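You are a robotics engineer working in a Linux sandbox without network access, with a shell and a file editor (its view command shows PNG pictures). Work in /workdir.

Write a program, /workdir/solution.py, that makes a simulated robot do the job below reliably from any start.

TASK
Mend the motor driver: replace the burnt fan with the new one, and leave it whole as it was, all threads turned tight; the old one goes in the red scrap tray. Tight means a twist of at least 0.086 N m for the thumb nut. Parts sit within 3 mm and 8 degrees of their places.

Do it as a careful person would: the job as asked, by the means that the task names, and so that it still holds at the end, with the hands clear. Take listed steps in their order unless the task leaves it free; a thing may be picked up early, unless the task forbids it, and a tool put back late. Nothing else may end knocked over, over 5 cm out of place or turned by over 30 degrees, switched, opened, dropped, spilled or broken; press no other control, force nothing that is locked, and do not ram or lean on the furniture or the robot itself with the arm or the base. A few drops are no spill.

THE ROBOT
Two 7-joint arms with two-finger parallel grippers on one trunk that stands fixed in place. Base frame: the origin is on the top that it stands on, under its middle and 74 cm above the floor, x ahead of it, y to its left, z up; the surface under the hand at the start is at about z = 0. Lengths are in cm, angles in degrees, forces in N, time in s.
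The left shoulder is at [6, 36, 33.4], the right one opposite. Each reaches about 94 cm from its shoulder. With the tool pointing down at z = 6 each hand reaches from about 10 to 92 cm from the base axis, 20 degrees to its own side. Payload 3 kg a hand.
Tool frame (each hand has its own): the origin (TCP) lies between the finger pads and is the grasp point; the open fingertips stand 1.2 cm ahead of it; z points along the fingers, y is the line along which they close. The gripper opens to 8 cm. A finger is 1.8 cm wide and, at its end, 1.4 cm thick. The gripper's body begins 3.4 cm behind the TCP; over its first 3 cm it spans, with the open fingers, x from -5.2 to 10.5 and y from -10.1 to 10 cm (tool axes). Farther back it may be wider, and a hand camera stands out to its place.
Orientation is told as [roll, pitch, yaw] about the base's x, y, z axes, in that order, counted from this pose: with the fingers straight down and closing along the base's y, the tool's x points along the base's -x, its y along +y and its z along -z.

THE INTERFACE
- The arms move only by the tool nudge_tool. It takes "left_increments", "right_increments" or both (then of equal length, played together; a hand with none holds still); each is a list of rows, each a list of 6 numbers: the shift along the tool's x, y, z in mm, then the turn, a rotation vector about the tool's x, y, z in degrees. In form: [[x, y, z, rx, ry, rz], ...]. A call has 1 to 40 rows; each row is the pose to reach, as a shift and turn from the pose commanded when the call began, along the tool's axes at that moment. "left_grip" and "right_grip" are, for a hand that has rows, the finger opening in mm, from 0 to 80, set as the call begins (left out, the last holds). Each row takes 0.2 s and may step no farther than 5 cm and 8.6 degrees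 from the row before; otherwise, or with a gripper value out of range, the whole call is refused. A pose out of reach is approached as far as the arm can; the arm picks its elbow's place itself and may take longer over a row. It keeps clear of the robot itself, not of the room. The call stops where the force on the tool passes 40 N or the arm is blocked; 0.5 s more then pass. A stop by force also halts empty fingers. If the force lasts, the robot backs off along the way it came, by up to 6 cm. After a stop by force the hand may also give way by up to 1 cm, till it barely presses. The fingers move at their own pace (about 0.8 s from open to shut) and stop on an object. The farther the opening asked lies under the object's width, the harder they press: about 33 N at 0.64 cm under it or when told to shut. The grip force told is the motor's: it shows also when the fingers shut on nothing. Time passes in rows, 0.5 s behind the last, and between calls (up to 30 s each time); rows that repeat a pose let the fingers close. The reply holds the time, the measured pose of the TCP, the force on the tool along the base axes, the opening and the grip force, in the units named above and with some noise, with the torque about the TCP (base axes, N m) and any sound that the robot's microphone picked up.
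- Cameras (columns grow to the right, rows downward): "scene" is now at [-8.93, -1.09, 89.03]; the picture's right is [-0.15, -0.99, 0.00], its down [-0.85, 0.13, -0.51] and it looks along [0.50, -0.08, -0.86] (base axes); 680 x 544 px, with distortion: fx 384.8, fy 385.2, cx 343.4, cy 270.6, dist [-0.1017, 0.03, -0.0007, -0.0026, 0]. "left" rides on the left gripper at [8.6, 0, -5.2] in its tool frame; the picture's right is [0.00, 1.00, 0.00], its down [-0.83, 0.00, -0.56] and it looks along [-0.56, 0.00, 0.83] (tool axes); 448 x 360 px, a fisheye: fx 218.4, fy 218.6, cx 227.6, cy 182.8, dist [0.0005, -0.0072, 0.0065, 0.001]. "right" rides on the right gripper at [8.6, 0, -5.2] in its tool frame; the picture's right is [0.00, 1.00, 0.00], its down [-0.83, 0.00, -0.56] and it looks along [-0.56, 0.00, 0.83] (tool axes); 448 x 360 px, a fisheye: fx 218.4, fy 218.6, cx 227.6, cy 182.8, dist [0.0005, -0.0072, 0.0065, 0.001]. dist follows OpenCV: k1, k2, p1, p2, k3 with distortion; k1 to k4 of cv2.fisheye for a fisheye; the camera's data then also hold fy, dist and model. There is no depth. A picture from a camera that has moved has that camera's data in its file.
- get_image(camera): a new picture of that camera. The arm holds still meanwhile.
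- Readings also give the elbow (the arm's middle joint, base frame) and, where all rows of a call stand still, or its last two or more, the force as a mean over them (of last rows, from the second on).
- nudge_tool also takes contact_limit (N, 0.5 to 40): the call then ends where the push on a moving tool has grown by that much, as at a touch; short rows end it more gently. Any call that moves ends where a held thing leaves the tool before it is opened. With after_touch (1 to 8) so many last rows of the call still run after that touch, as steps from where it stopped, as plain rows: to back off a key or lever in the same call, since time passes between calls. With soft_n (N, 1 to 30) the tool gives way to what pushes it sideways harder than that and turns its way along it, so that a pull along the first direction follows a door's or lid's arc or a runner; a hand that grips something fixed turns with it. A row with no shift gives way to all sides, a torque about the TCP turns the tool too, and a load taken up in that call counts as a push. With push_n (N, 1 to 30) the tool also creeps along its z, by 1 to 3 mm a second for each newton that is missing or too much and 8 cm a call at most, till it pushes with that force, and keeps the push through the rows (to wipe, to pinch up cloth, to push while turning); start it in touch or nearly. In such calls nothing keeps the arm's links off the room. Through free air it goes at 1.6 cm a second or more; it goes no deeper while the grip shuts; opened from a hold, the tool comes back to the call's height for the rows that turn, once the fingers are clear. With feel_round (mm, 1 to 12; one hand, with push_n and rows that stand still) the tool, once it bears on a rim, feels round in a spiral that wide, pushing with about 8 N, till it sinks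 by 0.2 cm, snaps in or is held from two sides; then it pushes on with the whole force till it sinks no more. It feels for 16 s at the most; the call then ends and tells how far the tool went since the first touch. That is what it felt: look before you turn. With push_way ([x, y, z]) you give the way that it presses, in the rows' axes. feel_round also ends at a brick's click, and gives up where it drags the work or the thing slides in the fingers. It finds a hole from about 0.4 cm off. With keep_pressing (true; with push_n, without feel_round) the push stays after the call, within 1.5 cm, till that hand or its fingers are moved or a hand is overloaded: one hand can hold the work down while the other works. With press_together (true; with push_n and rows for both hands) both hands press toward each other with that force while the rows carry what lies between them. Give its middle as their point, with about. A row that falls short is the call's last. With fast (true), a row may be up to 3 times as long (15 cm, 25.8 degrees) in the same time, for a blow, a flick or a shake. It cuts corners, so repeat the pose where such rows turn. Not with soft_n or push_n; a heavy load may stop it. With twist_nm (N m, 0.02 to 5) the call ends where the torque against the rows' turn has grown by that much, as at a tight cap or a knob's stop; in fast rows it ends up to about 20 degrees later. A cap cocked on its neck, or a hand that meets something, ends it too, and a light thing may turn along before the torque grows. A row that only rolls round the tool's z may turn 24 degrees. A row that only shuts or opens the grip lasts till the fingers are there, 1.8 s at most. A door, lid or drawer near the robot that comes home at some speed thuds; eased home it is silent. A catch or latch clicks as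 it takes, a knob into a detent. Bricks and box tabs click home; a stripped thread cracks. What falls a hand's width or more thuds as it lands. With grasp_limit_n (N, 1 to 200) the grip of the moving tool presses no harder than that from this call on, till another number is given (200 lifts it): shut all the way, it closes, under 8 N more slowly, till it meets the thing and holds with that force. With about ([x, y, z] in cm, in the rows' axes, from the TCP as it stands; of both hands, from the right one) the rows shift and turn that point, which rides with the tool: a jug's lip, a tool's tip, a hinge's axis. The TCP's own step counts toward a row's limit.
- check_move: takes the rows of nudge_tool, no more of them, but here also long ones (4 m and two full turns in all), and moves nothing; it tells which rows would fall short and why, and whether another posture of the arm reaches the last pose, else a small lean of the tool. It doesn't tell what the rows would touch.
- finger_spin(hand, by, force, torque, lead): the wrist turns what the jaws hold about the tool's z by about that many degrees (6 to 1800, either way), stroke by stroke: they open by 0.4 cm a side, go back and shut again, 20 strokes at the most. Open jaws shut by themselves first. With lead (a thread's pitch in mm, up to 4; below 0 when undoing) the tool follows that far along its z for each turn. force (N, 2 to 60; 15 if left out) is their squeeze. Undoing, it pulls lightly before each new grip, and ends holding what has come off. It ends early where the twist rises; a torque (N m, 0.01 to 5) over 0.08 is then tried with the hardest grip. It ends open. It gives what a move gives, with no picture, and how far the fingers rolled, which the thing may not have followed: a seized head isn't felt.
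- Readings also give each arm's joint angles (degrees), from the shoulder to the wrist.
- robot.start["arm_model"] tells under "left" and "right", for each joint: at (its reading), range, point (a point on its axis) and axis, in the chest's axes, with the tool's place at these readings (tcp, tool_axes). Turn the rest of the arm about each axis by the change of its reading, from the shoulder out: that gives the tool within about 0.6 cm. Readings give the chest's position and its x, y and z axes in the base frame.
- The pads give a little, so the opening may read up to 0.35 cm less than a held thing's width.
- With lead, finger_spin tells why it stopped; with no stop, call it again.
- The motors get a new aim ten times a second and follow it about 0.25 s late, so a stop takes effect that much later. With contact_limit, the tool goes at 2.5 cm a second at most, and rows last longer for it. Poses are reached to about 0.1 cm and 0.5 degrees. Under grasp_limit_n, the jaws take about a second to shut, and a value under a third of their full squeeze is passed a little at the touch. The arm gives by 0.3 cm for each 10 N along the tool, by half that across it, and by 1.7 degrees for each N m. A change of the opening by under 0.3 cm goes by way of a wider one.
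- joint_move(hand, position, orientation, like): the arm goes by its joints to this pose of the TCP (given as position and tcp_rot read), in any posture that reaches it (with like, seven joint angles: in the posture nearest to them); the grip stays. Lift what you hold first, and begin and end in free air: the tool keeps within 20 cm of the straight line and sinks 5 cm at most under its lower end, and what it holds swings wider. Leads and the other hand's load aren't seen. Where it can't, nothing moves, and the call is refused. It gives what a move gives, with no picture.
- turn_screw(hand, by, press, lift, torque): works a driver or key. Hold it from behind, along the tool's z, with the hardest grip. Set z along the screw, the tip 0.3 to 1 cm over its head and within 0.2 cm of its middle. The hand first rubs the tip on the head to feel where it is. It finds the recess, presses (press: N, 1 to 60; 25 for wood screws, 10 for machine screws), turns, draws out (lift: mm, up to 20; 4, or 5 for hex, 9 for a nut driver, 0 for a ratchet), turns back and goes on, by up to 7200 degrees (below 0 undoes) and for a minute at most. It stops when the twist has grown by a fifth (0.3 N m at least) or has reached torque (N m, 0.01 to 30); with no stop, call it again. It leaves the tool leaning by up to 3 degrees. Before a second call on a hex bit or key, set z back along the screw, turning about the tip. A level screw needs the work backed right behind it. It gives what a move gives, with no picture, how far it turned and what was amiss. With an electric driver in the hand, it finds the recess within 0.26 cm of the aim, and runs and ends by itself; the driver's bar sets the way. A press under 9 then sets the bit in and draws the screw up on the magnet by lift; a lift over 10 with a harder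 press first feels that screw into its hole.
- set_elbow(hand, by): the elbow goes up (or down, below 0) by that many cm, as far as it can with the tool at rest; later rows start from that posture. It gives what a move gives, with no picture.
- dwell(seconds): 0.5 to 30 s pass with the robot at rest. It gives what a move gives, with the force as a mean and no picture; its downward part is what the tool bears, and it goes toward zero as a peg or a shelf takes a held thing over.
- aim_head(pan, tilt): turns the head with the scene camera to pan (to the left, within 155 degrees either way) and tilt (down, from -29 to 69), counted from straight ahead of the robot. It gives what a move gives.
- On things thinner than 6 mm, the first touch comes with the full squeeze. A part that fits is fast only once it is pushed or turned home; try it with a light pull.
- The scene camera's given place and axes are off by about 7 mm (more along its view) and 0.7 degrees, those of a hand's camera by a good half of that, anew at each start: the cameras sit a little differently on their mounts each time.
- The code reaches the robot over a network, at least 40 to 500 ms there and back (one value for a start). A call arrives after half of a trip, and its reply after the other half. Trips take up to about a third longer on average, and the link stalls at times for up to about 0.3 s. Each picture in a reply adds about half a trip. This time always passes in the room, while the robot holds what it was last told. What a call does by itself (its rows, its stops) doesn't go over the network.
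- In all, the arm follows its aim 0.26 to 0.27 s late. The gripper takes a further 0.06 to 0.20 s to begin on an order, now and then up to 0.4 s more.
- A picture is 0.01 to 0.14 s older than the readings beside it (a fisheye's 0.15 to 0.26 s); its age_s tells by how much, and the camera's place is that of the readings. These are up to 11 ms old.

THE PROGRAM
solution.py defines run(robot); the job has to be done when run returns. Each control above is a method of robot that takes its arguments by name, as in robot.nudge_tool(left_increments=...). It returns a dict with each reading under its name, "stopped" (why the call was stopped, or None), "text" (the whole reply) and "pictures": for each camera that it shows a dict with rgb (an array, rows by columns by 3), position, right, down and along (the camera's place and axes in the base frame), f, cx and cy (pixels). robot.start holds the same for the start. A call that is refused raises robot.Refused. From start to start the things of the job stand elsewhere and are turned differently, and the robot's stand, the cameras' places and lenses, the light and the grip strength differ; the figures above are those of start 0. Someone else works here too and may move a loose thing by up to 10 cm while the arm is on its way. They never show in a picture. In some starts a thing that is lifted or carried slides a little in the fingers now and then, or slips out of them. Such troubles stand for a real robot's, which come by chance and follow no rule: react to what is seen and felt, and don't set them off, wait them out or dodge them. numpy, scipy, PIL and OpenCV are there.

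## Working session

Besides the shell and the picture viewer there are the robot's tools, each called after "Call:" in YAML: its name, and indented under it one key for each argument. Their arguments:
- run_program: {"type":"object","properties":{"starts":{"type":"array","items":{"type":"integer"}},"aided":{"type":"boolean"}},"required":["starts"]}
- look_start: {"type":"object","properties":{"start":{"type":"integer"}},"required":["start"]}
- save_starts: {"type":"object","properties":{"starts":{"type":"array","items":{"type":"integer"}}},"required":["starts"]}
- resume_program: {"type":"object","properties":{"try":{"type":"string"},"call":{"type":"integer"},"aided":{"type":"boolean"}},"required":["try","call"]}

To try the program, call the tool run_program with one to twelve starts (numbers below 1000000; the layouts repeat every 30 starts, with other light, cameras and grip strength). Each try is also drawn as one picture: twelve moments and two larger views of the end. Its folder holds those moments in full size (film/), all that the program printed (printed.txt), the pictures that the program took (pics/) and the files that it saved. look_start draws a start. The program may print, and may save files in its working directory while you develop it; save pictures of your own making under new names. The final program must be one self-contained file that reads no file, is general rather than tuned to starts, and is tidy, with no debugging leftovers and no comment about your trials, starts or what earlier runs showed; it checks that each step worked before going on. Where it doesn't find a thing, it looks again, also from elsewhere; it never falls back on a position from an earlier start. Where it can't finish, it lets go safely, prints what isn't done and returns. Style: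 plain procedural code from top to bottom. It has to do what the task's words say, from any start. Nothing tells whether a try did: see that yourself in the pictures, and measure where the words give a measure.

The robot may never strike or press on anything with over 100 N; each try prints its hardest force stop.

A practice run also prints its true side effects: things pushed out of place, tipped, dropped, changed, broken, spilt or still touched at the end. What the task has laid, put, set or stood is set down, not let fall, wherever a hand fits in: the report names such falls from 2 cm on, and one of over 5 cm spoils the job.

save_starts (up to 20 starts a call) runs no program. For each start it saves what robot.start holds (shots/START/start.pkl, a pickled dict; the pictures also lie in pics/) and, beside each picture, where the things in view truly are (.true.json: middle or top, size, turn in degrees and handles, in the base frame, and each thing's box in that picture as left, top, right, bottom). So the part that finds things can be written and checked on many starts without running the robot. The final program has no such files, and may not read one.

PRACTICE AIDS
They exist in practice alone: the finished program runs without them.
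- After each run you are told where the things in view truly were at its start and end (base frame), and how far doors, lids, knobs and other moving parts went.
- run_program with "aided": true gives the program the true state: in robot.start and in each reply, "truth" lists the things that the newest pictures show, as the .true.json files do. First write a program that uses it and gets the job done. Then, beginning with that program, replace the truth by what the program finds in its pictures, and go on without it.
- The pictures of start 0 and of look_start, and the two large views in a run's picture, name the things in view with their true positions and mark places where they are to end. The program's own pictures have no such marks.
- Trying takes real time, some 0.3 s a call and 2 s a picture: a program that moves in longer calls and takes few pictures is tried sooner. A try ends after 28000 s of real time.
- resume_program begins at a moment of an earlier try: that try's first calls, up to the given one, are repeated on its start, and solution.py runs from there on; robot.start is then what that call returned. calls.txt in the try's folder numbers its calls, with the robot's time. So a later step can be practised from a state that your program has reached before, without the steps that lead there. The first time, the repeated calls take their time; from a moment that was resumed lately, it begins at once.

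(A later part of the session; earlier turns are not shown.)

```bash
cd /workdir && cat src/3_room.py
```

```text
# ---------------------------------------------------------------- room for the hands

def block(pose, low, high, rounding=0.0):
    low, high = np.array(low, float), np.array(high, float)
    return inv(pose @ frame(*(low + high) / 2)), (high - low) / 2, rounding


def blocks_of(name, pose):
    if name == "driver":
        return [block(pose, (-6.4, -5, 0), (4.2, 10, LID)), block(pose, (-3.5, -2.5, 0), (2.5, 2.5, 5))]
    if name == "leaflet":
        return [block(pose @ frame(pitch=27.2), (0, -21, 0), (0.5, 21, 29.8), 0.5),
                block(pose, (11, -21, 0), (19.5, 21, 22), 0.5)]
    if name in TRAYS:
        x, y, z = TRAYS[name]
        return ([block(pose, (side * x - 0.25 * (1 + side), -y, 0), (side * x + 0.25 * (1 - side), y, z))
                 for side in (-1, 1)] +
                [block(pose, (-x, side * y - 0.25 * (1 + side), 0), (x, side * y + 0.25 * (1 - side), z))
                 for side in (-1, 1)])
    if name in STUDS:
        return [block(pose, (-0.3, -0.3, 0.7), (0.3, 0.3, 0.7), 0.7)]
    body = [block(pose, (-2.5, -2.5, 0), (2.5, 2.5, HEIGHT[name]))]
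    return body + [block(pose, (-3.3, -0.8, 0), (-2.5, 0.8, 1.6))] * (name in FANS)


def neck():
    return block(frame(pitch=-10), (0, 0, 0), (0, 0, 90), 4.8)


def obstacles(*left_out):
    """Blocks round the robot's neck and shoulders, the things on the table and the stack."""
    blocks = [neck()]
    for arm in readings["arm_model"].values():
        foot = frame(*arm["point"][0])
        blocks += [block(foot, (0, 0, 0), (0, 0, 34), 7.3), block(foot, (-16, -9.3, 0), (2.5, 9.3, 3))]
    for name, pose in places.items():
        if name not in left_out:
            blocks += blocks_of(name, pose)
    if "driver" in places:
        blocks.append(block(places["driver"], (-2.5, -2.5, 0), (2.5, 2.5, stack_top())))
        for name, (x, y) in STUDS.items():
            top, radius = (STUD_TIP, 1.0) if name in mounted else (STUD_TIP - 0.5, 0.5)
            blocks.append(block(places["driver"], (x, y, LID), (x, y, top), radius))
    return blocks


def distances(points, blocks):
    """Each point's distance from the nearest block; negative inside one."""
    nearest = np.full(points.shape[:-1], np.inf)
    for into, half, rounding in blocks:
        beyond = np.abs(apply(into, points)) - half
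        nearest = np.minimum(nearest, norm(beyond.clip(0), axis=-1) + beyond.max(-1).clip(None, 0) - rounding)
    return nearest


def hand_points(opening):
    x, side, out, z = lattice([-0.9, 0, 0.9], [-1, 1], [0, 0.33, 0.66, 1], [-1.2, -0.6, 0, 0.8, 1.7, 2.6]).T
    fingers = np.c_[x, side * (opening / 2 + out * (1.4 + 0.24 * (z + 1.2))), z]
    body = lattice(steps(3.2, 1.6), steps(10.1, 1.2625), [3.4, 6.5, 10])
    camera = lattice([-10.5, -8.5, -6.5, -4.5, 5.2], [-2.2, 0, 2.2], [3.4, 6.5, 10])
    wrist = np.vstack([circle(0, 0, z, 5.3, 10, LIGHT)[:, :3] for z in (12, 16, 20, 24, 28)])
    return np.vstack([fingers, body, camera, wrist])


def part_points(name):
    if name in STUDS:
        return np.r_[circle(0, 0, 0, 0.5, 8, LIGHT), circle(0, 0, 0.5, 1, 8, LIGHT), circle(0, 0, 1.4, 1, 8, LIGHT)][:, :3]
    body = lattice(steps(2.5, 0.5), steps(2.5, 0.5), [0, HEIGHT[name]])
    return np.r_[body, lattice([-3.3], [-0.8, 0.8], [0, 1.6])] if name in FANS else body


def floor_under(points):
    """Height of what lies under each point: the table, a tray's floor, the driver's lid or the stack."""
    tops = [(places[name], x, y, TRAY_FLOOR) for name, (x, y, _) in TRAYS.items() if name in places]
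    tops += [(places["driver"] @ frame(-0.8, 2.5), 5, 7.5, LID), (places["driver"], 2.5, 2.5, stack_top())]
    floor = np.zeros(points.shape[:-1])
    for pose, x, y, z in tops:
        floor[(np.abs(apply(inv(pose), points))[..., :2] < [x, y]).all(-1)] = z
    return floor


def clearance(points):
    """Height of the lowest point over the floor under it; the points lie along the last axis but one."""
    return (points[..., 2] - floor_under(points)).min(-1)


# ---------------------------------------------------------------- moving the arms

HOVER = 13.0
PARKED = {"left": frame(10, 78, 48, 90), "right": frame(42, -26, 54)}


def other(hand):
    return "right" if hand == "left" else "left"


def arm_at(hand, angles):
    """For each row of joint angles: the hand's pose, and the places and the axes of the joints."""
    arm = readings["arm_model"][hand]
    turn, spot, joints, axes = np.tile(np.eye(3), (len(angles), 1, 1)), np.array(readings["chest position"]), [], []
    for axis, point, angle in zip(arm["axis"], arm["point"], (angles - arm["at"]).T):
        joints.append(spot + turn @ point)
        axes.append(turn @ axis)
        turn = turn @ Rotation.from_rotvec(np.outer(angle, axis), degrees=True).as_matrix()
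        spot = joints[-1] - turn @ point
    poses = np.tile(np.eye(4), (len(angles), 1, 1))
    poses[:, :3, :3], poses[:, :3, 3] = turn @ np.array(arm["tool_axes"]).T * [-1, 1, -1], spot + turn @ arm["tcp"]
    return poses, np.stack(joints, 1), np.stack(axes, 1)


def forearm_room(joints):
    """For each posture, the room between the forearm and the leaflet, the neck or the table."""
    middles = joints[:, 5:6] + np.linspace(0, 1, 7)[:, None] * (joints[:, 3:4] - joints[:, 5:6])
    blocks = blocks_of("leaflet", places["leaflet"]) if "leaflet" in places else []
    rooms = distances(middles, blocks) - 7.5, distances(middles, [neck()]) - 6, middles[..., 2] - 12
    return np.min(rooms, axis=(0, 2))


def posture(hand, pose):
    """Joint angles that reach the pose with the elbow as upright as may be; None where there are none."""
    arm = readings["arm_model"][hand]
    low, high = np.array(arm["range"]).T + np.outer([1, -1], [5, 5, 5, 1.5, 5, 5, 5])
    x, y = pose[:2, 3] - arm["point"][0][:2]
    bearing, side = np.degrees(np.arctan2(y, x)), arm["axis"][0][2]
    angles = np.array([[side * bearing - elbow / 2, 20, elbow, 130, 0, 50, side * (bearing - yaw_of(pose))]
                       for elbow in (0, -25, 25, -50, 50)])
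    for _ in range(14):
        poses, joints, axes = arm_at(hand, angles)
        turns = Rotation.from_matrix(pose[:3, :3] @ poses[:, :3, :3].transpose(0, 2, 1)).as_rotvec()
        misses = np.c_[pose[:3, 3] - poses[:, :3, 3], 30 * turns]
        slopes = np.concatenate([np.cross(axes, poses[:, None, :3, 3] - joints), 30 * axes], 2)
        slopes[:, 2] = 0
        change = slopes @ np.linalg.solve(slopes.transpose(0, 2, 1) @ slopes + 0.5 * np.eye(6), misses[..., None])
        angles = wrapped(angles + np.degrees(change[..., 0]).clip(-25, 25) - (low + high) / 2) + (low + high) / 2
    good = (norm(misses, axis=1) < 0.1) & ((low < angles) & (angles < high)).all(1) & (forearm_room(joints) > 1.5)
    return angles[good][0] if good.any() else None


def noted(reply):
    readings.update(reply)
    return reply


def hand_pose(hand):
    return frame(*readings[hand + "_position"], *readings[hand + "_tcp_rot"][::-1])


def gap(hand):
    return readings[hand + "_finger_gap"]


def nudge(robot, hand, rows, **options):
    reply = noted(robot.nudge_tool(**{hand + "_increments": np.array(rows, float).tolist()}, **options))
    check_hold(robot)
    return reply


def set_grip(robot, hand, opening):
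    nudge(robot, hand, np.zeros((2, 6)), **{hand + "_grip": 10.0 * opening})


def rows_to(hand, goal, step):
    change = inv(hand_pose(hand)) @ goal
    shift, turn = change[:3, 3] * [-1, 1, -1], Rotation.from_matrix(change[:3, :3]).as_rotvec(degrees=True) * [-1, 1, -1]
    count = int(np.clip(np.ceil(max(norm(shift) / step, norm(turn) / 6)), 1, 40))
    return np.outer(np.arange(1, count + 1) / count, np.r_[10 * shift, turn])


def glide(robot, hand, goal, step=0.5, touch=6.0):
    """Move a short way in a straight line; tells whether the hand got there without a touch."""
    return not nudge(robot, hand, rows_to(hand, goal, step), contact_limit=touch)["stopped"]


def rise(robot, hand, z):
    if z > hand_pose(hand)[2, 3] + 0.2:
        nudge(robot, hand, rows_to(hand, at_height(hand_pose(hand), z), 2.0))


def swing(robot, hand, goal, angles):
    """Go to goal by the joints; tells whether the robot took the order."""
    orientation = Rotation.from_matrix(goal[:3, :3]).as_euler("xyz", degrees=True)
    try:
        noted(robot.joint_move(hand=hand, position=goal[:3, 3].tolist(), orientation=orientation.tolist(),
                               like=[float(angle) for angle in angles]))
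    except robot.Refused:
        return False
    check_hold(robot)
    if norm(hand_pose(hand)[:3, 3] - goal[:3, 3]) > 1:
        raise Setback(f"the {hand} arm was stopped on its way")
    return True


def check_hold(robot):
    """Notice a part that has left the fingers, and note where that was."""
    if held and gap(held["hand"]) < WIDTH[held["name"]] - 0.6:
        name, hand = held["name"], held["hand"]
        leads[name] = hand_pose(hand) @ held["pose"]
        held.clear()
        if name in STUDS and name not in mounted and apart(leads[name], seat(name)) < 1:
            mounted.append(name)   # it may well have stayed on its stud, where the fingers will feel for it
        set_grip(robot, hand, WIDTH[name] + 0.6)
        raise Setback(f"the {name} has slipped out of the fingers")


def sweeps_clear(hand, begin, end):
    """Whether hand, load and forearm keep off everything while the joints turn from begin to end."""
    points = hand_points(gap(hand))
    if held and held["hand"] == hand:
        points = np.r_[points, apply(held["pose"], part_points(held["name"]))]
    blocks = obstacles() + [block(hand_pose(other(hand)), (-10, -9, 0), (5, 9, 32), 3)]
    count = 3 + int(np.abs(end - begin).max() / 3)
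    poses, joints, _ = arm_at(hand, np.linspace(begin, end, count))
    swept = np.array([apply(passed, points) for passed in poses])
    room = np.minimum(np.minimum(distances(swept, blocks), swept[..., 2]).min(1), forearm_room(joints))
    return room[-1] > 0 and room.min() > min(1.5, room[0] - 0.2, room[-1] - 0.2)


def waypoints(hand, goal):
    """Pairs of pose and posture: the goal, poses above both ends, and poses over the middle of the table."""
    ends = (goal, hand_pose(hand))
    poses = [goal] + [at_height(end, z) for end in ends for z in (15, 19, 25, 34) if z > end[2, 3] + 1]
    poses += [frame(x, y, z, yaw_of(end)) for x, y, z in lattice([24, 34], [-16, 0, 16], [16, 34]) for end in ends]
    for pose in poses:
        angles = posture(hand, pose)
        if angles is not None:
            yield pose, angles


def route(hand, goal, refused):
    """The quickest clear way to goal as pairs of pose and posture, without the refused legs; None if there is none."""
    begin, end = np.array(readings[hand + "_joint angles"]), posture(hand, goal)

    def is_open(a, b):
        return not any(np.allclose([a, b], leg, atol=1.5) for leg in refused) and sweeps_clear(hand, a, b)

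    def effort(a, b):
        return 30 + norm(a - b)

    if end is None:
        return None
    if is_open(begin, end):
        return [(goal, end)]
    stops = [*waypoints(hand, goal), (None, begin)]
    queue, reached = [(0, 0, [-1])], set()
    while queue:
        _, spent, way = heapq.heappop(queue)
        here = stops[way[-1]][1]
        if way[-1] in reached or (len(way) > 1 and not is_open(stops[way[-2]][1], here)):
            continue
        if way[-1] == 0:
            return [stops[index] for index in way[1:]]
        reached.add(way[-1])
        for index, (_, angles) in enumerate(stops[:-1]):
            total = spent + effort(here, angles)
            heapq.heappush(queue, (total + effort(angles, end) * (index > 0), total, way + [index]))
    return None


def travel(robot, hand, goal):
    """Bring the hand to goal by the joints, along a way that is clear."""
    refused = []
    for _ in range(8):
        way = route(hand, goal, refused)
        if way is None:
            break
        for pose, angles in way:
            if not swing(robot, hand, pose, angles):
                refused.append([readings[hand + "_joint angles"], angles])
                break
        else:
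            return
    raise NoWay(f"the {hand} hand has no clear way")


def settle(robot, hand, goal):
    """Repeat a short move until the hand stands over goal to within a third of a millimetre."""
    for attempt in range(8):
        swing(robot, hand, raised(goal, 0.15 * (attempt % 2)), readings[hand + "_joint angles"])
        if apart(hand_pose(hand), goal) < 0.03 + 0.003 * attempt:
            return


def park(robot, hand):
    if norm(hand_pose(hand)[:3, 3] - PARKED[hand][:3, 3]) > 2:
        rise(robot, hand, HOVER)
        travel(robot, hand, PARKED[hand])
```

```bash
cd /workdir && cat src/4_look.py
```

```text
# ---------------------------------------------------------------- looking for things

OVERVIEW = frame(4.6, 3, HOVER)
TABLE = (np.array([2, -50]), np.array([62, 52]))
BENCH = (np.array([-8, -52]), np.array([66, 78]))


def picture(robot, camera):
    noted(robot.dwell(seconds=0.5))
    check_hold(robot)
    pic = robot.get_image(camera=camera)["pictures"][camera]
    return prepared(pic, (given_place(pic) if camera == "scene" else hand_pose(camera)) @ cameras[camera])


def table_spots(step, area=TABLE):
    return lattice(*(np.arange(low, high, step) for low, high in zip(*area)), [0])


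def has_colours(pic, name, pose):
    """Whether the middle and the rim of the top face have the colours of this part."""
    top = HEIGHT[name]
    middle = circle(0, 0, top, 0.6 if name in STUDS else 0.8, 16, LIGHT)[:, :3]
    rim = np.tile(np.r_[lattice([-2.3, 2.3], [-1.45, 1.45], [top]), lattice([-1.45, 1.45], [-2.3, 2.3], [top])], (2, 1))
    middle, rim = np.median(np.nan_to_num(colours(pic, np.array([middle, rim]), pose)), axis=1)
    if name == "new fan":
        return middle[2] > 0.75 and rim @ LIGHT < 0.7 * (middle @ LIGHT)
    if name == "burnt fan":
        return middle @ YELLOW > 0.1 and middle[2] < 0.75 and rim @ YELLOW < 0.3
    if name == "filter":
        return rim[2] > 0.7 and middle[0] < 0.8 * rim[0]
    return (rim if name == "guard" else middle) @ YELLOW > 0.3


def in_sight(pic, name, spots):
    """The spots, set on what lies under them, where the part would have room and would show."""
    spots = np.c_[spots[:, :2], floor_under(spots)]
    blocks = obstacles(name, *TRAYS)
    tops = spots + [0, 0, HEIGHT[name]]
    eye = pic["place"][:3, 3]
    rays = (eye - tops) / norm(eye - tops, axis=1)[:, None]
    middle = np.array([pic["cx"], pic["cy"]])
    good = (rays @ pic["place"][:3, 2] < -0.5) & (distances(tops, blocks) > 0.6)
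    good &= (np.abs(pixels(pic, apply(inv(pic["place"]), tops)) - middle) < 0.95 * middle).all(1)
    for reach in (1.5, 3, 5, 7, 9, 12, 15, 18, 22, 26):
        good[good] = (distances(tops[good] + reach * rays[good], blocks) > 0) | (norm(eye - tops[good], axis=1) < reach)
    return spots[good]


def likeliest(pic, name, spots, step):
    """The pose at one of the spots where the picture is most like the upright part, and its score."""
    spots = in_sight(pic, name, spots)
    if len(spots) == 0:
        return None, 0
    return found(pic, shape_in(pic, name), spots, [0] if name in STUDS else range(-45, 45, 10), step)


def spotted(pic, name, spots, step):
    """The pose of a part that stands upright at one of the spots, or None."""
    pose, value = likeliest(pic, name, spots, step)
    if value < 0.5 or not has_colours(pic, name, pose):
        return None
    return with_plug([pic], name, pose) if name in FANS else like(pose, places.get(name, places["driver"]))


def like(pose, model):
    """The square part's pose, turned in quarter turns to lie most like model."""
    return min((pose @ frame(yaw=yaw) for yaw in (0, 90, 180, 270)), key=lambda option: turn_between(option, model))


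def recognised(pic, name):
    """Bring a part's place up to date from a close picture; tells whether it was seen."""
    for half, step in ((1.5, 0.15), (13, 0.25)):
        pose = spotted(pic, name, around(places[name], half, step), step)
        if pose is not None:
            places[name] = pose
            return True
    return False


def tray_seen(pic, name):
    """Bring a tray's place up to date from a close picture; tells whether it was seen."""
    pose, value = found(pic, SHAPES[name], around(places[name], 1, 0.25), yaw_of(places[name]) + steps(3, 3), 0.25)
    if value > 0.3:
        places[name] = pose
    return value > 0.3


def survey(pic, names):
    """Find the large things in a picture of the scene camera; gives those that don't show."""
    guard = rectangle(0, 0, 8.8, 2.5, 2.5, 12, YELLOW / 0.4, (0.9, 0))
    searches = {"driver": (range(-24, 25, 8), 0.6), "leaflet": (range(-40, 41, 5), 1.0),
                "scrap tray": (range(-90, 90, 10), 1.0), "spares tray": (range(-45, 45, 10), 1.0)}
    missing = []
    for name in names:
        yaws, step = searches[name]
        shape = np.r_[SHAPES[name], guard] if name == "driver" else SHAPES[name]
        spots = table_spots(step)
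        if name == "spares tray":
            spots = spots[distances(spots, obstacles(name, *SEAT)) > 4]
        pose, value = found(pic, shape, spots, yaws, step)
        if value > 0.45:
            places[name] = pose
        else:
            missing.append(name)
    return missing


def scene_pictures(robot):
    """Pictures of the scene camera from several sides, with the arms out of the way."""
    pan, tilt = readings["head pan, tilt"]
    park(robot, "right")
    park(robot, "left")
    yield picture(robot, "scene")
    for turn in (-25, 25, 0):
        noted(robot.aim_head(pan=pan + turn, tilt=tilt))
        yield picture(robot, "scene")


def survey_again(robot, names):
    for pic in scene_pictures(robot):
        names = survey(pic, names)
        if not names:
            return
    raise Setback("the " + " and the ".join(names) + " can't be found")


def lookouts(robot):
    """Pictures that cover the table: from the head, and then from the left hand."""
    yield from scene_pictures(robot)
    for x, y, yaw in ((42, 24, 0), (40, 0, 0), (32, -24, 0), (28, -22, -150), (28, 0, -180), (36, 26, -180)):
        try:
            travel(robot, "left", frame(x, y, 30, yaw))
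        except NoWay:
            continue
        yield picture(robot, "left")


def resting_scores(pics, name, poses, gap):
    """How well each pose fits all pictures but the worst, and how well it rests on what is under it."""
    values = np.sort([solid_scores(pic, SOLIDS[name], poses, gap) for pic in pics], 0)[len(pics) > 2:].mean(0)
    points = SOLIDS[name][:, :3] @ poses[:, :3, :3].transpose(0, 2, 1) + poses[:, None, :3, 3]
    return values - np.minimum(0.4 * np.abs(clearance(points)), 0.15)


def fallen_pose(pics, name, middle, reach, tilts):
    """Breed the best pose from random ones with these tilts that lie within reach of middle; gives its score too."""
    chance, centre, blocks = np.random.default_rng(0), np.array([0, 0, HEIGHT[name] / 2]), obstacles(name)
    count, coarse = len(tilts), 0.4 if name in STUDS else 0.6
    turns = Rotation.from_euler("ZY", np.c_[chance.uniform(0, 360, count), tilts], degrees=True).as_matrix()
    spots = middle + chance.uniform(-reach, reach, (count, 3))
    floors = floor_under(spots + chance.uniform(-0.5, 0.5, (count, 3)) * WIDTH[name])
    spots[:, 2] = floors - (turns[:, 2] @ (SOLIDS[name][:, :3] - centre).T).min(1)
    for gap, kept in zip(np.geomspace(coarse, 0.1, 8), (300, 150, 60, 40, 20, 10, 5, 1)):
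        poses = np.tile(np.eye(4), (len(spots), 1, 1))
        poses[:, :3, :3], poses[:, :3, 3] = turns, spots - turns @ centre
        values = np.concatenate([resting_scores(pics, name, batch, gap)
                                 for batch in np.array_split(poses, 1 + len(poses) // 2000)])
        values[distances(spots, blocks) < 0.2] = -1
        parents = np.repeat(np.argsort(-values)[:kept], 10 + 300 // kept)
        varied = np.r_[False, parents[1:] == parents[:-1]][:, None]
        spots = spots[parents] + varied * chance.normal(0, 0.6 * gap, (len(parents), 3))
        changes = varied * chance.normal(0, 12 * gap / coarse, (len(parents), 3))
        turns = Rotation.from_rotvec(changes, degrees=True).as_matrix() @ turns[parents]
    return poses[values.argmax()], values.max()


def settled(pics, name, pose):
    """The true one of the poses that share this outline, made level if it nearly is."""
    centre, below = centre_of(name, pose), frame(z=-HEIGHT[name] / 2)
    if name in STUDS:
        if abs(tilt_of(pose) - 90) > 73:
            return frame(*centre, pitch=180 * shows_boss(pics, centre)) @ below
        return frame(*centre, np.degrees(np.arctan2(pose[1, 2], pose[0, 2])), tilt_of(pose)) @ below
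    sides = [pose, pose @ frame(z=HEIGHT[name], roll=180)]
    pose = max(sides, key=lambda side: label_light(pics, side)) if name == "new fan" else min(sides, key=tilt_of)
    if abs(tilt_of(pose) - 90) > 84:
        pose = frame(*centre, yaw_of(pose), 180 * (tilt_of(pose) > 90)) @ below
    return with_plug(pics, name, pose) if name in FANS else like(pose, places["driver"])


def is_plain(name):
    """Whether the part stands upright on the table, in a tray or on the driver."""
    return tilt_of(places[name]) < 0.1 and abs(clearance(places[name][None, :3, 3])) < 0.3


def views_round(robot, spot):
    """Pictures of a spot from up to four sides, taken by the hand that gets round it better."""
    height = max(HOVER + 1, floor_under(spot[None])[0] + 9)
    poses = [frame(*spot[:2], height, yaw) @ frame(1.5) for yaw in (0, 180, 90, -90, 45, -135, 135, -45)]
    counts = {hand: sum(posture(hand, pose) is not None for pose in poses) for hand in PARKED}
    hand, pics = "left" if counts["left"] >= min(4, counts["right"]) else "right", []
    if hand not in calibrated:
        calibrate(robot, hand)
    park(robot, other(hand))
    for pose in poses:
        try:
            travel(robot, hand, pose)
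        except NoWay:
            continue
        pics.append(picture(robot, hand))
        if len(pics) == 4:
            break
    return pics


def examine(robot, name, spot, reach):
    """Find out how a part lies within reach of a spot; tells whether it is there."""
    pics = views_round(robot, spot)
    if len(pics) < 2:
        return False
    tilts = np.tile(np.r_[0:180:10, [0, 180] * 5], 200 + 12 * reach**2)
    pose, value = fallen_pose(pics, name, spot, reach, tilts)
    centre = centre_of(name, pose)
    if value > 0.25 and norm((centre - spot)[:2]) > 4:
        pics = max(views_round(robot, centre), pics, key=len)
    pose, value = max((fallen_pose(pics, name, centre, 1.5, np.abs(side - tilts[:3000] / 2)) for side in (0, 180)),
                      key=lambda result: result[1])
    if value > 0.42:
        places[name] = settled(pics, name, pose)
    return value > 0.42


def search(robot, name):
    """Find a part that has gone missing: first where it was last, then all over the table."""
    if name in leads and examine(robot, name, leads[name][:3, 3], 11):
        return
    spots = table_spots(0.35, BENCH)
    spots = spots[floor_under(spots) <= LID]
    for pic in lookouts(robot):
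        pose, value = likeliest(pic, name, spots, 0.35)
        if value > 0.4:
            if examine(robot, name, pose[:3, 3], 4):
                return
            spots = spots[norm((spots - pose[:3, 3])[:, :2], axis=1) > 4]
    raise Setback(f"the {name} can't be found")


def calibrate(robot, hand):
    """Look at the driver from several sides, and fit both its place and the camera's true seat."""
    side = -1 if hand == "left" else 1
    shape = stack_shape() if len(mounted) == 5 else SHAPES["driver"]
    start, pics, edges = places["driver"], [], []
    park(robot, other(hand))
    for yaw, ahead, z in ((0, 4.6, 19), (0, 0, 13), (90, 2, 13), (180, 0, 13), (180, 4.6, 14), (0, 4.6, 14)):
        try:
            travel(robot, hand, start @ frame(yaw=side * yaw) @ frame(ahead, 0, z))
        except NoWay:
            continue
        pic = picture(robot, hand)
        if not pics:
            start = found(pic, SHAPES["driver"], around(start, 11, 0.3), yaw_of(start) + steps(6, 3), 0.3)[0]
        spots = lattice(steps(2, 0.1), steps(2, 0.1), steps(1.4, 0.2)) + start[:3, 3]
        pose = fitted(pic, shape, found(pic, shape, spots, [yaw_of(start)], 0.1)[0], (0.5, 0.5, 0.5, 2, 1, 1), (3, 2))
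        if score(pic, shape, pose) > 0.55:
            pics.append(pic)
            edges.append(edges_near(pic, shape, inv(pic["place"]) @ pose, 1.5))
    if len(pics) < 3:
        raise Setback(f"the {hand} camera doesn't see the driver")

    def seen_at(x, pic):
        return inv(pic["place"] @ frame(*x[3:])) @ start @ frame(x[0], x[1], 0, x[2])

    spread = np.array([1, 1, 2, 0.4, 0.4, 0.7, 0.5, 0.5, 0.5])
    x = solved(pics, edges, seen_at, solved(pics, edges, seen_at, np.zeros(9), spread, 5), spread, 0.5)
    x = solved(pics, [edges_near(pic, shape, seen_at(x, pic), 1.5) for pic in pics], seen_at, x, spread, 0.4)
    cameras[hand] = cameras[hand] @ frame(*x[3:])
    driver = start @ frame(x[0], x[1], 0, x[2])
    travel(robot, hand, driver @ OVERVIEW)
    calibrated[hand] = lid_print(picture(robot, hand), driver)
    return driver


def measure_driver(robot):
    """Bring the driver's place up to date; gives the picture that shows its lid and its stack."""
    park(robot, "right")
    for _ in range(4):
        before = places["driver"]
        travel(robot, "left", before @ OVERVIEW)
        pic = picture(robot, "left")
        pose = aligned_by_lid(pic, before)
        if pose is None:
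            pose, value = found(pic, SHAPES["driver"], around(before, 11, 0.3), yaw_of(before) + steps(30, 3), 0.3)
            if value > 0.4:
                places["driver"] = pose
            else:
                survey_again(robot, ["driver"])
            continue
        places["driver"] = pose
        if apart(pose, before) < 0.4:
            return pic
    raise Setback("the driver's place can't be measured")


def is_seated(pic, name):
    """Whether the picture shows this part as the top of the stack, lying flat on its seat."""
    shape = shape_in(pic, name)
    pose = fitted(pic, shape, seat(name), (0.2, 0.2, 0.3, 3, 3, 3), (3, 2, 1.5))
    off = inv(seat(name)) @ pose
    return (score(pic, shape, pose) > 0.4 and has_colours(pic, name, pose)
            and norm(off[:3, 3]) < 0.28 and turn_between(off, frame()) < 4)


def sits_right(robot, name):
    """Whether a plate or a fan lies on its seat; if it doesn't, it is noted as lying free."""
    if not is_seated(measure_driver(robot), name):
        mounted.remove(name)
        leads[name] = seat(name)
        search(robot, name)
        if norm((places[name] - seat(name))[:3, 3]) < 0.28 and turn_between(places[name], seat(name)) < 4:
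            mounted.append(name)
            del places[name]
    return name in mounted


def is_bare(pic, pose):
    """Whether nothing lies on the table where the held part and the fingers beside it are to come down."""
    name, hand, image = held["name"], held["hand"], pic["image"].copy()
    fingers = hand_points(gap(hand))
    hiding = np.r_[apply(held["pose"], part_points(name) * 1.1), fingers[fingers[:, 2] < 3] * 1.1]
    hidden = pixels(pic, apply(inv(pic["place"]) @ hand_pose(hand), hiding))
    cv2.fillConvexPoly(image, cv2.convexHull(hidden.astype(np.int32)), (np.nan,) * 3)
    xs, ys = steps(WIDTH[name] / 2 + 0.5, 0.25), steps(WIDTH[name] / 2 + 2, 0.25)
    patch = colours(dict(pic, image=image), lattice(xs, ys, [0]).reshape(len(xs), len(ys), 3),
                    frame(*centre_of(name, pose)[:2], 0, yaw_of(pose @ inv(held["pose"]))))
    jumps = np.abs(patch[2:, 2:] - patch[:-2, 2:]).max(2) + np.abs(patch[2:, 2:] - patch[2:, :-2]).max(2)
    return (jumps > 0.3).mean() < 0.04 and (np.abs(patch @ BLUE) > 0.25).mean() < 0.4


def first_look(robot):
    """Note the cameras' seats, and the things that the first picture shows."""
    pictures = robot.start["pictures"]
    cameras.update({hand: inv(hand_pose(hand)) @ given_place(pictures[hand]) for hand in PARKED}, scene=frame())
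    pic = prepared(pictures["scene"], given_place(pictures["scene"]))
    if "driver" not in survey(pic, ["driver", "leaflet", *TRAYS]):
        fan = spotted(pic, "new fan", table_spots(0.4), 0.4)
        if fan is not None:
            places["new fan"] = fan


def locate(robot, name):
    """Find the large things that have not shown yet, and calibrate the cameras on the driver."""
    for hand in PARKED:
        rise(robot, hand, 38)
    missing = [thing for thing in (name, "leaflet", "scrap tray") if thing not in places]
    if missing:
        survey_again(robot, missing)
    driver = calibrate(robot, "left")
    error = frame(*(driver[:3, 3] - places[name][:3, 3]))
    if apart(error, frame()) < 4:
        head = given_place(robot.start["pictures"]["scene"])
        cameras["scene"] = inv(head) @ error @ head
        places.update({thing: error @ pose for thing, pose in places.items()})
    places[name] = driver
```

```bash
cd /workdir && cat src/5_job.py
```

```text
# ---------------------------------------------------------------- handling the parts

def level_grip(name):
    """The hand's pose on an upright part, with the fingertips just above the part's underside."""
    return frame(z=1.7 if name in FANS else 1.45 if name in STUDS else 1.4)


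def grips(name, pose):
    """Ways to take a part from above: cost, the hand's pose in the part's frame, and the opening to come with."""
    core = HEIGHT[name] - (1.0 if name in FANS else 0.45)
    depths = level_grip(name)[2, 3] - core + np.array([0, 0.3, 0.5, 0.8])
    leans = range(-180, 180, 5 if tilt_of(pose) > 20 else 15)
    for yaw, lean in itertools.product(range(0, 360, 15 if name in STUDS else 90), leans):
        if tilt_of(pose @ frame(yaw=yaw, pitch=lean)) > 38:
            continue
        beside_plug = name in FANS and yaw % 180 != 0
        left_over = max(0, lean - 48, -lean - 25)   # the tilt that the part will keep when it is set down
        onto_plug = name in FANS and left_over > 40 and frame(yaw=yaw, pitch=lean)[0, 2] > 0.01
        effort = abs(lean) / 7.5 + left_over / 2.5 + 2 * beside_plug + 6 * onto_plug + 0.3 * (name not in STUDS and yaw != 0)
        for shift, depth in itertools.product((-2, 2) if beside_plug else (0,), depths[depths < HEIGHT[name] - core + 0.9]):
            grip = frame(z=core, yaw=yaw) @ frame(x=shift, pitch=lean) @ frame(z=depth)
            if distances(apply(grip, hand_points(WIDTH[name] + 0.6)), blocks_of(name, frame())).min() > 0.15:
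                yield effort + 1.5 * (depth - depths[0]), grip, WIDTH[name] + 1.2
                yield effort + 1.5 * (depth - depths[0]) + 0.5, grip, WIDTH[name] + 0.6


def fit_to_mount(name, hand, grip):
    """Whether a part that is held with this grip can go on the studs."""
    return hand == "left" and tilt_of(grip) < 6 and (name in STUDS or reaches(hand, seat(name) @ grip))


def hand_room(goal, opening, blocks):
    """The room that the open hand has round itself at this pose."""
    points = apply(goal, hand_points(opening))
    return distances(points, blocks).min() if clearance(points) > 0.1 else -1


def best_grip(name, refused):
    """Hand, grip and opening for a part that lies free; a grip with which it can go on the studs is preferred."""
    pose, blocks, options = places[name], obstacles(name), []
    mountable = [yaw for yaw in (0, 90, 180, 270) if fit_to_mount(name, "left", frame(yaw=yaw) @ level_grip(name))]
    for cost, grip, opening in grips(name, pose):
        room = hand_room(pose @ grip, opening, blocks)
        if room > 0.1:
            cost += 4 * max(0, 0.8 - room) + abs(yaw_of(pose @ grip)) / 900
            direct = tilt_of(grip) < 6 and (name in STUDS or round(yaw_of(grip)) % 360 in mountable)
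            options += [(cost + 6 * (not direct), "left", grip, opening), (cost + 9, "right", grip, opening)]
    unreachable = list(refused)
    for _, hand, grip, opening in sorted(options, key=lambda option: option[0]):
        goal = pose @ grip
        if any(hand == user and turn_between(goal, tried) < 7 and apart(goal, tried) < 2 for user, tried in unreachable):
            continue
        if reaches(hand, goal) and hand_room(hover_over(goal), opening, blocks) > 0.8:
            return hand, grip, opening
        unreachable.append((hand, goal))
    raise Setback(f"no hand reaches the {name}")


def reaches(hand, goal):
    """Whether the arm reaches this pose, and the one above it, with its elbow in the same place."""
    low = posture(hand, goal)
    high = None if low is None else posture(hand, hover_over(goal))
    return high is not None and abs(high[2] - low[2]) < 30


def hover_over(goal):
    return at_height(goal, max(HOVER, goal[2, 3] + 3.5))


def take_hold(hand, name, pose, grip):
    """Note the part, last seen at pose, as held; the fingers have centred it and turned it square."""
    off = inv(hand_pose(hand)) @ pose @ grip
    inside = frame(off[0, 3], 0, off[2, 3], pitch=pitch_of(off)) @ inv(grip)
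    held.update(name=name, hand=hand, pose=inside @ frame(yaw=yaw_of(grip) * (name in STUDS)))


def follow_slide(pic):
    """Measure anew how the held part sits between the fingers, if its top is turned to the camera."""
    tool, shape = hand_pose(held["hand"]), shape_in(pic, held["name"])
    known = tool @ held["pose"]
    if apply(inv(known), pic["place"][:3, 3])[2] < HEIGHT[held["name"]] + 1.5:
        return
    spots = apply(tool, lattice(steps(1.6, 0.1), [0], steps(0.8, 0.1)) + held["pose"][:3, 3])
    turns = [unshifted(tool @ frame(pitch=pitch) @ held["pose"]) for pitch in steps(32, 4)]
    poses = [fitted(pic, shape, start, (0.3, 0.2, 0.2, 1, 3, 3), (3, 2, 1.5))
             for start in (known, best_pose(pic, shape, spots, turns, 0.1))]
    pose = poses[int(score(pic, shape, poses[1]) > score(pic, shape, poses[0]) + 0.03)]
    if turn_between(pose, known) < 2.5:
        pose = fitted(pic, shape, frame(*pose[:3, 3]) @ unshifted(known), (0.2, 0.2, 0.2, 0, 0, 0), (2, 1.5))
    if score(pic, shape, pose) > 0.35:
        held["pose"] = inv(tool) @ pose


def carrying_to(pose):
    """The hand's pose that brings the held part to this pose."""
    return pose @ inv(held["pose"])


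def close_on(robot, hand, name, pose, grip):
    set_grip(robot, hand, 0)
    if not -0.35 < gap(hand) - WIDTH[name] < 0.15:
        set_grip(robot, hand, min(gap(hand) + 1.2, 8))
        raise Setback(f"the fingers missed the {name}")
    take_hold(hand, name, pose, grip)


def hover_for_grip(robot, name):
    """Bring a hand over the free part, and make sure from there of the part's place and of the grip."""
    refused, examined = [], False
    for _ in range(12):
        if name not in places:
            search(robot, name)
            examined = True
        hand, grip, opening = best_grip(name, refused)
        if hand not in calibrated:
            calibrate(robot, hand)
        park(robot, other(hand))
        goal = places[name] @ grip
        try:
            travel(robot, hand, hover_over(goal))
        except NoWay:
            refused.append((hand, goal))
            continue
        set_grip(robot, hand, opening)
        pic = picture(robot, hand)
        for tray in TRAYS.keys() & places.keys():
            if apart(places[tray], goal) < 16:
                tray_seen(pic, tray)
        seen = is_plain(name) and recognised(pic, name)
        if is_plain(name) and not seen and not examined:
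            leads[name] = places.pop(name)
            continue
        choice, grip, opening = best_grip(name, refused)
        goal = places[name] @ grip
        if choice == hand and apart(goal, hand_pose(hand)) < 1.5 and turn_between(goal, hand_pose(hand)) < 8:
            rows = rows_to(hand, goal, 5).tolist()
            if "every row is in reach" in robot.check_move(**{hand + "_increments": rows})["text"]:
                return hand, grip, opening, seen
            refused.append((hand, goal))
    raise Setback(f"no hand gets over the {name}")


def pick_up(robot, name):
    hand, grip, opening, seen = hover_for_grip(robot, name)
    pose = leads[name] = places.pop(name)
    if abs(gap(hand) - opening) > 0.3:
        set_grip(robot, hand, opening)
    settle(robot, hand, hover_over(pose @ grip))
    if not glide(robot, hand, raised(pose @ grip, HEIGHT[name] + 0.8)):
        raise Setback(f"the hand met something over the {name}")
    if seen and tilt_of(grip) < 6:
        pic = picture(robot, hand)
        close = fitted(pic, shape_in(pic, name), pose)
        if score(pic, shape_in(pic, name), close) < 0.45 or apart(close, pose) > 0.5:
            raise Setback(f"the {name} has been moved")
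        pose = pose @ frame(*(inv(pose) @ close)[:2, 3]) if name in STUDS else close
    settle(robot, hand, raised(pose @ grip, HEIGHT[name] + 0.3))
    if not glide(robot, hand, pose @ grip, 0.3, 4) and hand_pose(hand)[2, 3] > (pose @ grip)[2, 3] + 0.3:
        raise Setback(f"the fingers met something beside the {name}")
    close_on(robot, hand, name, pose, grip)
    glide(robot, hand, hover_over(hand_pose(hand)), touch=12)


def most_upright(name):
    """The held part's pose on the table's origin: as upright as may be with the hand off the table."""
    grip, points = inv(held["pose"]), hand_points(WIDTH[name] + 1.2)
    for turn in sorted(range(-180, 180, 2), key=abs):
        pose = unshifted(grip @ frame(pitch=turn) @ held["pose"])
        heights = apply(pose @ grip, points)[:, 2]
        lift = max(-apply(pose, part_points(name))[:, 2].min(), 0.15 - heights[points[:, 2] < 3].min())
        if heights.min() + lift > 0.14:
            break
    return frame(*-centre_of(name, pose)[:2], lift) @ pose


def in_scrap_tray(name, pose):
    return (np.abs(apply(inv(places["scrap tray"]) @ pose, part_points(name))) < (*TRAYS["scrap tray"][:2], 6)).all()


def resting_places(name):
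    """Poses at which the held part could be set down, each with the room to keep round it; the best come first."""
    here, lying = hand_pose(held["hand"]) @ held["pose"], most_upright(name)
    if name == "burnt fan" and tilt_of(lying) < 1:
        tray = places["scrap tray"]
        poses = [tray @ frame(*spot) @ lying for spot in lattice(steps(2, 1), steps(2, 1), [TRAY_FLOOR], range(0, 360, 30))]
        for pose in sorted(poses, key=lambda pose: apart(pose, tray) + turn_between(pose, here) / 100):
            yield pose, 0.6
    spots = lattice(np.arange(8, 60, 2), np.arange(-36, 46, 2), [0])
    room = WIDTH[name] / 2 + 2 + 3 * (tilt_of(lying) > 1)
    spots = spots[(distances(spots + [0, 0, 0.5], obstacles()) > room) & (floor_under(spots) == 0)]
    options = [(spot, yaw) for spot in spots for yaw in range(0, 360, 45)]
    poses = [frame(*spot, yaw_of(places["driver"]) + yaw) @ lying for spot, yaw in options]
    costs = [apart(pose, places["driver"]) + 0.3 * apart(pose, here) + turn_between(pose, here) / 15
             + max(0, 22 - pose[0, 3]) + yaw % 90 / 10 for pose, (_, yaw) in zip(poses, options)]
    for margin, index in itertools.product((1.5, 0.6), np.argsort(costs)):
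        yield poses[index], margin


def resting_place(name, refused):
    """The best place where the held part can be set down and, unless it is scrap, be picked up by the left hand."""
    blocks = obstacles()

    def is_handy(hand, goal, margin):
        return is_easy(hand, goal) and hand_room(goal, WIDTH[name] + 1.2, blocks) > margin and reaches(hand, goal)

    for pose, margin in resting_places(name):
        if any(apart(pose, tried) < reach and turn_between(pose, tried) < turn for tried, reach, turn in refused):
            continue
        again = [frame(*pose[:3, 3], yaw_of(pose) + yaw) @ level_grip(name) for yaw in (0, 180)]
        if (distances(apply(pose, part_points(name)), blocks).min() > margin
                and is_handy(held["hand"], carrying_to(pose), margin)
                and (in_scrap_tray(name, pose) or any(is_handy("left", goal, margin) for goal in again))):
            return pose
    raise Setback(f"there is no room for the {name}")


def is_easy(hand, goal):
    """Whether the arm is neither folded up nor stretched out at this pose."""
    return 31 < apart(goal @ frame(z=10), frame(*readings["arm_model"][hand]["point"][0])) < 78


def hover_for_rest(robot):
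    """Carry the held part over a place that is seen to be free for it."""
    name, hand, refused = held["name"], held["hand"], []
    for _ in range(10):
        pose = resting_place(name, refused)
        try:
            travel(robot, hand, hover_over(carrying_to(pose)))
        except NoWay:
            refused.append((pose, 2.5, 20))
            continue
        pic = picture(robot, hand)
        follow_slide(pic)
        if in_scrap_tray(name, pose):
            before = places["scrap tray"]
            if not tray_seen(pic, "scrap tray"):
                survey_again(robot, ["scrap tray"])
            elif apart(before, places["scrap tray"]) < 1.5:
                return places["scrap tray"] @ inv(before) @ pose
        elif is_bare(pic, pose):
            return pose
        else:
            refused.append((pose, WIDTH[name] + 1, 360))
    raise Setback(f"no free place is reached with the {name}")


def let_go(robot):
    name, hand = held["name"], held["hand"]
    leads[name] = hand_pose(hand) @ held["pose"]
    held.clear()
    set_grip(robot, hand, WIDTH[name] + 1)
    glide(robot, hand, raised(hand_pose(hand), 3), touch=15)


def put_down(robot):
    """Set the held part down as upright as the grip allows: the burnt fan in the scrap tray, any other on the table."""
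    name, hand = held["name"], held["hand"]
    pose = hover_for_rest(robot)
    travel(robot, hand, raised(carrying_to(pose), 3.2 if in_scrap_tray(name, pose) else 2))
    follow_slide(picture(robot, hand))
    if not glide(robot, hand, raised(carrying_to(pose), 0.5), touch=4):
        raise Setback(f"the {name} met something on its way down")
    glide(robot, hand, raised(carrying_to(pose), -0.6), 0.08, 2.5)
    let_go(robot)
    glide(robot, hand, hover_over(hand_pose(hand)), touch=15)
    if tilt_of(pose) < 1:
        places[name] = pose
        if not recognised(picture(robot, hand), name):
            del places[name]


# ---------------------------------------------------------------- the steps of the job

def reach_onto_stack(robot, name, goal):
    """Bring the open fingers round a part that sits on the driver."""
    set_grip(robot, "left", WIDTH[name] + 1.2)
    travel(robot, "left", at_height(goal, HOVER))
    settle(robot, "left", raised(goal, HEIGHT[name] + 0.3))
    if not glide(robot, "left", goal, 0.3, 4):
        raise Setback(f"the fingers met something beside the {name}")


def grip_nut(robot, name, grip):
    """Shut the fingers on a nut on its stud; if they find none, it is noted as missing."""
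    measure_driver(robot)
    reach_onto_stack(robot, name, seat(name) @ grip)
    set_grip(robot, "left", 0)
    if gap("left") < WIDTH[name] - 0.6:
        mounted.remove(name)
        leads[name] = seat(name)
        raise Setback(f"the {name} is not on its stud")


def roll(robot, by, step, **options):
    """Roll the left hand clockwise about its own axis; gives the reason if that ended early."""
    count = int(abs(by) / step) + 1
    return nudge(robot, "left", np.outer(np.arange(1, count + 1) / count, [0, 0, 0, 0, 0, by]), **options)["stopped"]


def spin(robot, way, **options):
    """Turn the nut between the fingers by half turns, clockwise for way 1; gives the reason why that ended."""
    start = hand_pose("left")
    for _ in range(26):
        before = hand_pose("left")
        reason = noted(robot.finger_spin(hand="left", by=180 * way, lead=10 * PITCH * way, **options))["stopped"]
        if reason:
            return reason
        # Half a turn mirrors the hand in the stud's axis, so the stud stands midway between the two places.
        start[:2, 3] = (before[:2, 3] + hand_pose("left")[:2, 3]) / 2
        start[2, 3] = max(start[2, 3] - way * PITCH / 2, stack_top() + 1.35)
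        roll(robot, -180 * way, 23)
        swing(robot, "left", start, readings["left_joint angles"])
    return "it turns without end"


def unscrew(robot, name):
    grip_nut(robot, name, level_grip(name) @ frame(yaw=180))
    reason = spin(robot, -1, force=35)
    if "come off" not in reason:
        raise Setback(f"the {name} doesn't come off: {reason}")
    take_hold("left", name, hand_pose("left") @ inv(level_grip(name)), level_grip(name))


def lift_off(robot, name):
    """Take the top part of the stack in the left hand and draw it off the studs."""
    if name in STUDS:
        unscrew(robot, name)
    else:
        reach_onto_stack(robot, name, seat(name) @ level_grip(name))
        close_on(robot, "left", name, seat(name), level_grip(name))
    if not glide(robot, "left", carrying_to(at_height(hand_pose("left") @ held["pose"], STUD_TIP + 1.5)), 0.3, 12):
        raise Setback(f"the {name} sticks on the studs")
    mounted.remove(name)


def is_put_away(name):
    if name == "burnt fan":
        return in_scrap_tray(name, places[name])
    return is_plain(name) and places[name][2, 3] < 0.3


def take_off(robot, name):
    """Take a part off the driver and put it away."""
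    if name in mounted and (name in STUDS or sits_right(robot, name)):
        lift_off(robot, name)
    for _ in range(6):
        if not held:
            if name not in places:
                search(robot, name)
            if is_put_away(name):
                return
            pick_up(robot, name)
        put_down(robot)
    raise Setback(f"the {name} doesn't stay where it is put")


def press(robot, rows, force, **options):
    """Let the hand creep straight down till it pushes with this force; gives the held part's height."""
    down = hand_pose("left")[2, :3] * [1, -1, 1]
    nudge(robot, "left", np.zeros((rows, 6)), push_n=force, push_way=down.tolist(), **options)
    return (hand_pose("left") @ held["pose"])[2, 3]


def slip_over_studs(robot, name):
    """Lower the held part over the studs: a plate down to its seat, a nut to the start of its thread."""
    follow_slide(measure_driver(robot))
    entry = at_height(seat(name), STUD_TIP + 0.25)
    travel(robot, "left", raised(carrying_to(entry), 1.6))
    follow_slide(picture(robot, "left"))
    if not fit_to_mount(name, "left", inv(held["pose"])):
        raise Setback(f"the {name} has slid too far in the fingers")
    settle(robot, "left", carrying_to(entry))
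    bottom = STUD_TIP - 0.25 if name in STUDS else SEAT[name] + 0.12
    height = press(robot, 6 + int(3.5 * (STUD_TIP - SEAT[name])), 4)
    if height > STUD_TIP - 0.2:
        height = press(robot, 3, 5, feel_round=3)
    for _ in range(2):
        if bottom < height < STUD_TIP - 0.2:
            height = press(robot, 15, 8)
    if height > bottom:
        glide(robot, "left", raised(carrying_to(entry), 1.6), 0.3, 15)
        raise Setback(f"the {name} doesn't go down on the studs")


def tighten(robot, name):
    """Run the nut down its thread, and turn it on slowly till it bears the full twist."""
    reason = spin(robot, 1, force=20, torque=SNUG)
    if "twist" not in reason:
        raise Setback(f"the {name} doesn't turn tight: {reason}")
    roll(robot, wrapped(yaw_of(hand_pose("left")) - yaw_of(places["driver"]) + 90) - 90, 23)
    set_grip(robot, "left", 0)
    reason = roll(robot, 78, 2, twist_nm=TIGHT) or ""
    set_grip(robot, "left", WIDTH[name] + 1.2)
    if "torque grew" not in reason:
        raise Setback(f"the {name} doesn't bear the twist")
    glide(robot, "left", at_height(hand_pose("left"), HOVER), touch=15)


def fetch(robot, name):
    """Get the part into the left hand, in a grip with which it can go on the studs."""
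    for _ in range(6):
        if not held:
            pick_up(robot, name)
        if fit_to_mount(name, held["hand"], inv(held["pose"])):
            return
        put_down(robot)
    raise Setback(f"the {name} can't be gripped the right way")


def put_on(robot, name):
    """Fetch a part and fix it in its place on the driver."""
    if name not in mounted:
        fetch(robot, name)
        slip_over_studs(robot, name)
        mounted.append(name)
        if name in STUDS:
            held.clear()
        else:
            let_go(robot)
    elif name in STUDS:
        grip_nut(robot, name, raised(level_grip(name), 0.2))
    if name in STUDS:
        tighten(robot, name)
    elif not sits_right(robot, name):
        raise Setback(f"the {name} doesn't sit right")


def leave(robot, name):
    """Take the hands out of the work."""
    for hand in PARKED:
        park(robot, hand)


JOB = [(locate, "driver"),
       *((take_off, name) for name in ("near nut", "far nut", "guard", "filter", "burnt fan")),
       *((put_on, name) for name in ("new fan", "filter", "guard", "far nut", "near nut")),
       (leave, "driver")]


def back_off(robot):
    """Lift the hands out of the work; only a part that is free stays in the fingers."""
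    if held and held["name"] in mounted:
        held.clear()
    for hand in PARKED:
        if hand_pose(hand)[2, 3] < HOVER - 0.3:
            if held.get("hand") != hand and readings[hand + "_finger_force"] > 3:
                set_grip(robot, hand, min(gap(hand) + 1.2, 8))
            glide(robot, hand, at_height(hand_pose(hand), HOVER), touch=15)


def carried_out(robot, step, name):
    """Do a step of the job, beginning it again after each setback; tells whether it got done."""
    for attempt in range(7):
        try:
            if attempt:
                back_off(robot)
            step(robot, name)
            return True
        except Setback as setback:
            print(f"Setback: {setback}.")
    return False


def give_up(robot, name):
    """Set down what is held, if need be straight below the hand."""
    if held:
        try:
            put_down(robot)
        except Setback:
            if held:
                glide(robot, held["hand"], at_height(hand_pose(held["hand"]), 0), touch=3)
                let_go(robot)
    leave(robot, name)


def run(robot):
    noted(robot.start)
    mounted[:] = ["burnt fan", "filter", "guard", *STUDS]
    first_look(robot)
    for index, (step, name) in enumerate(JOB):
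        if not carried_out(robot, step, name):
            carried_out(robot, give_up, name)
            print("Not done:", ", ".join(f"{step.__name__} the {name}".replace("_", " ") for step, name in JOB[index:]))
            return
    print("The driver is mended.")
```

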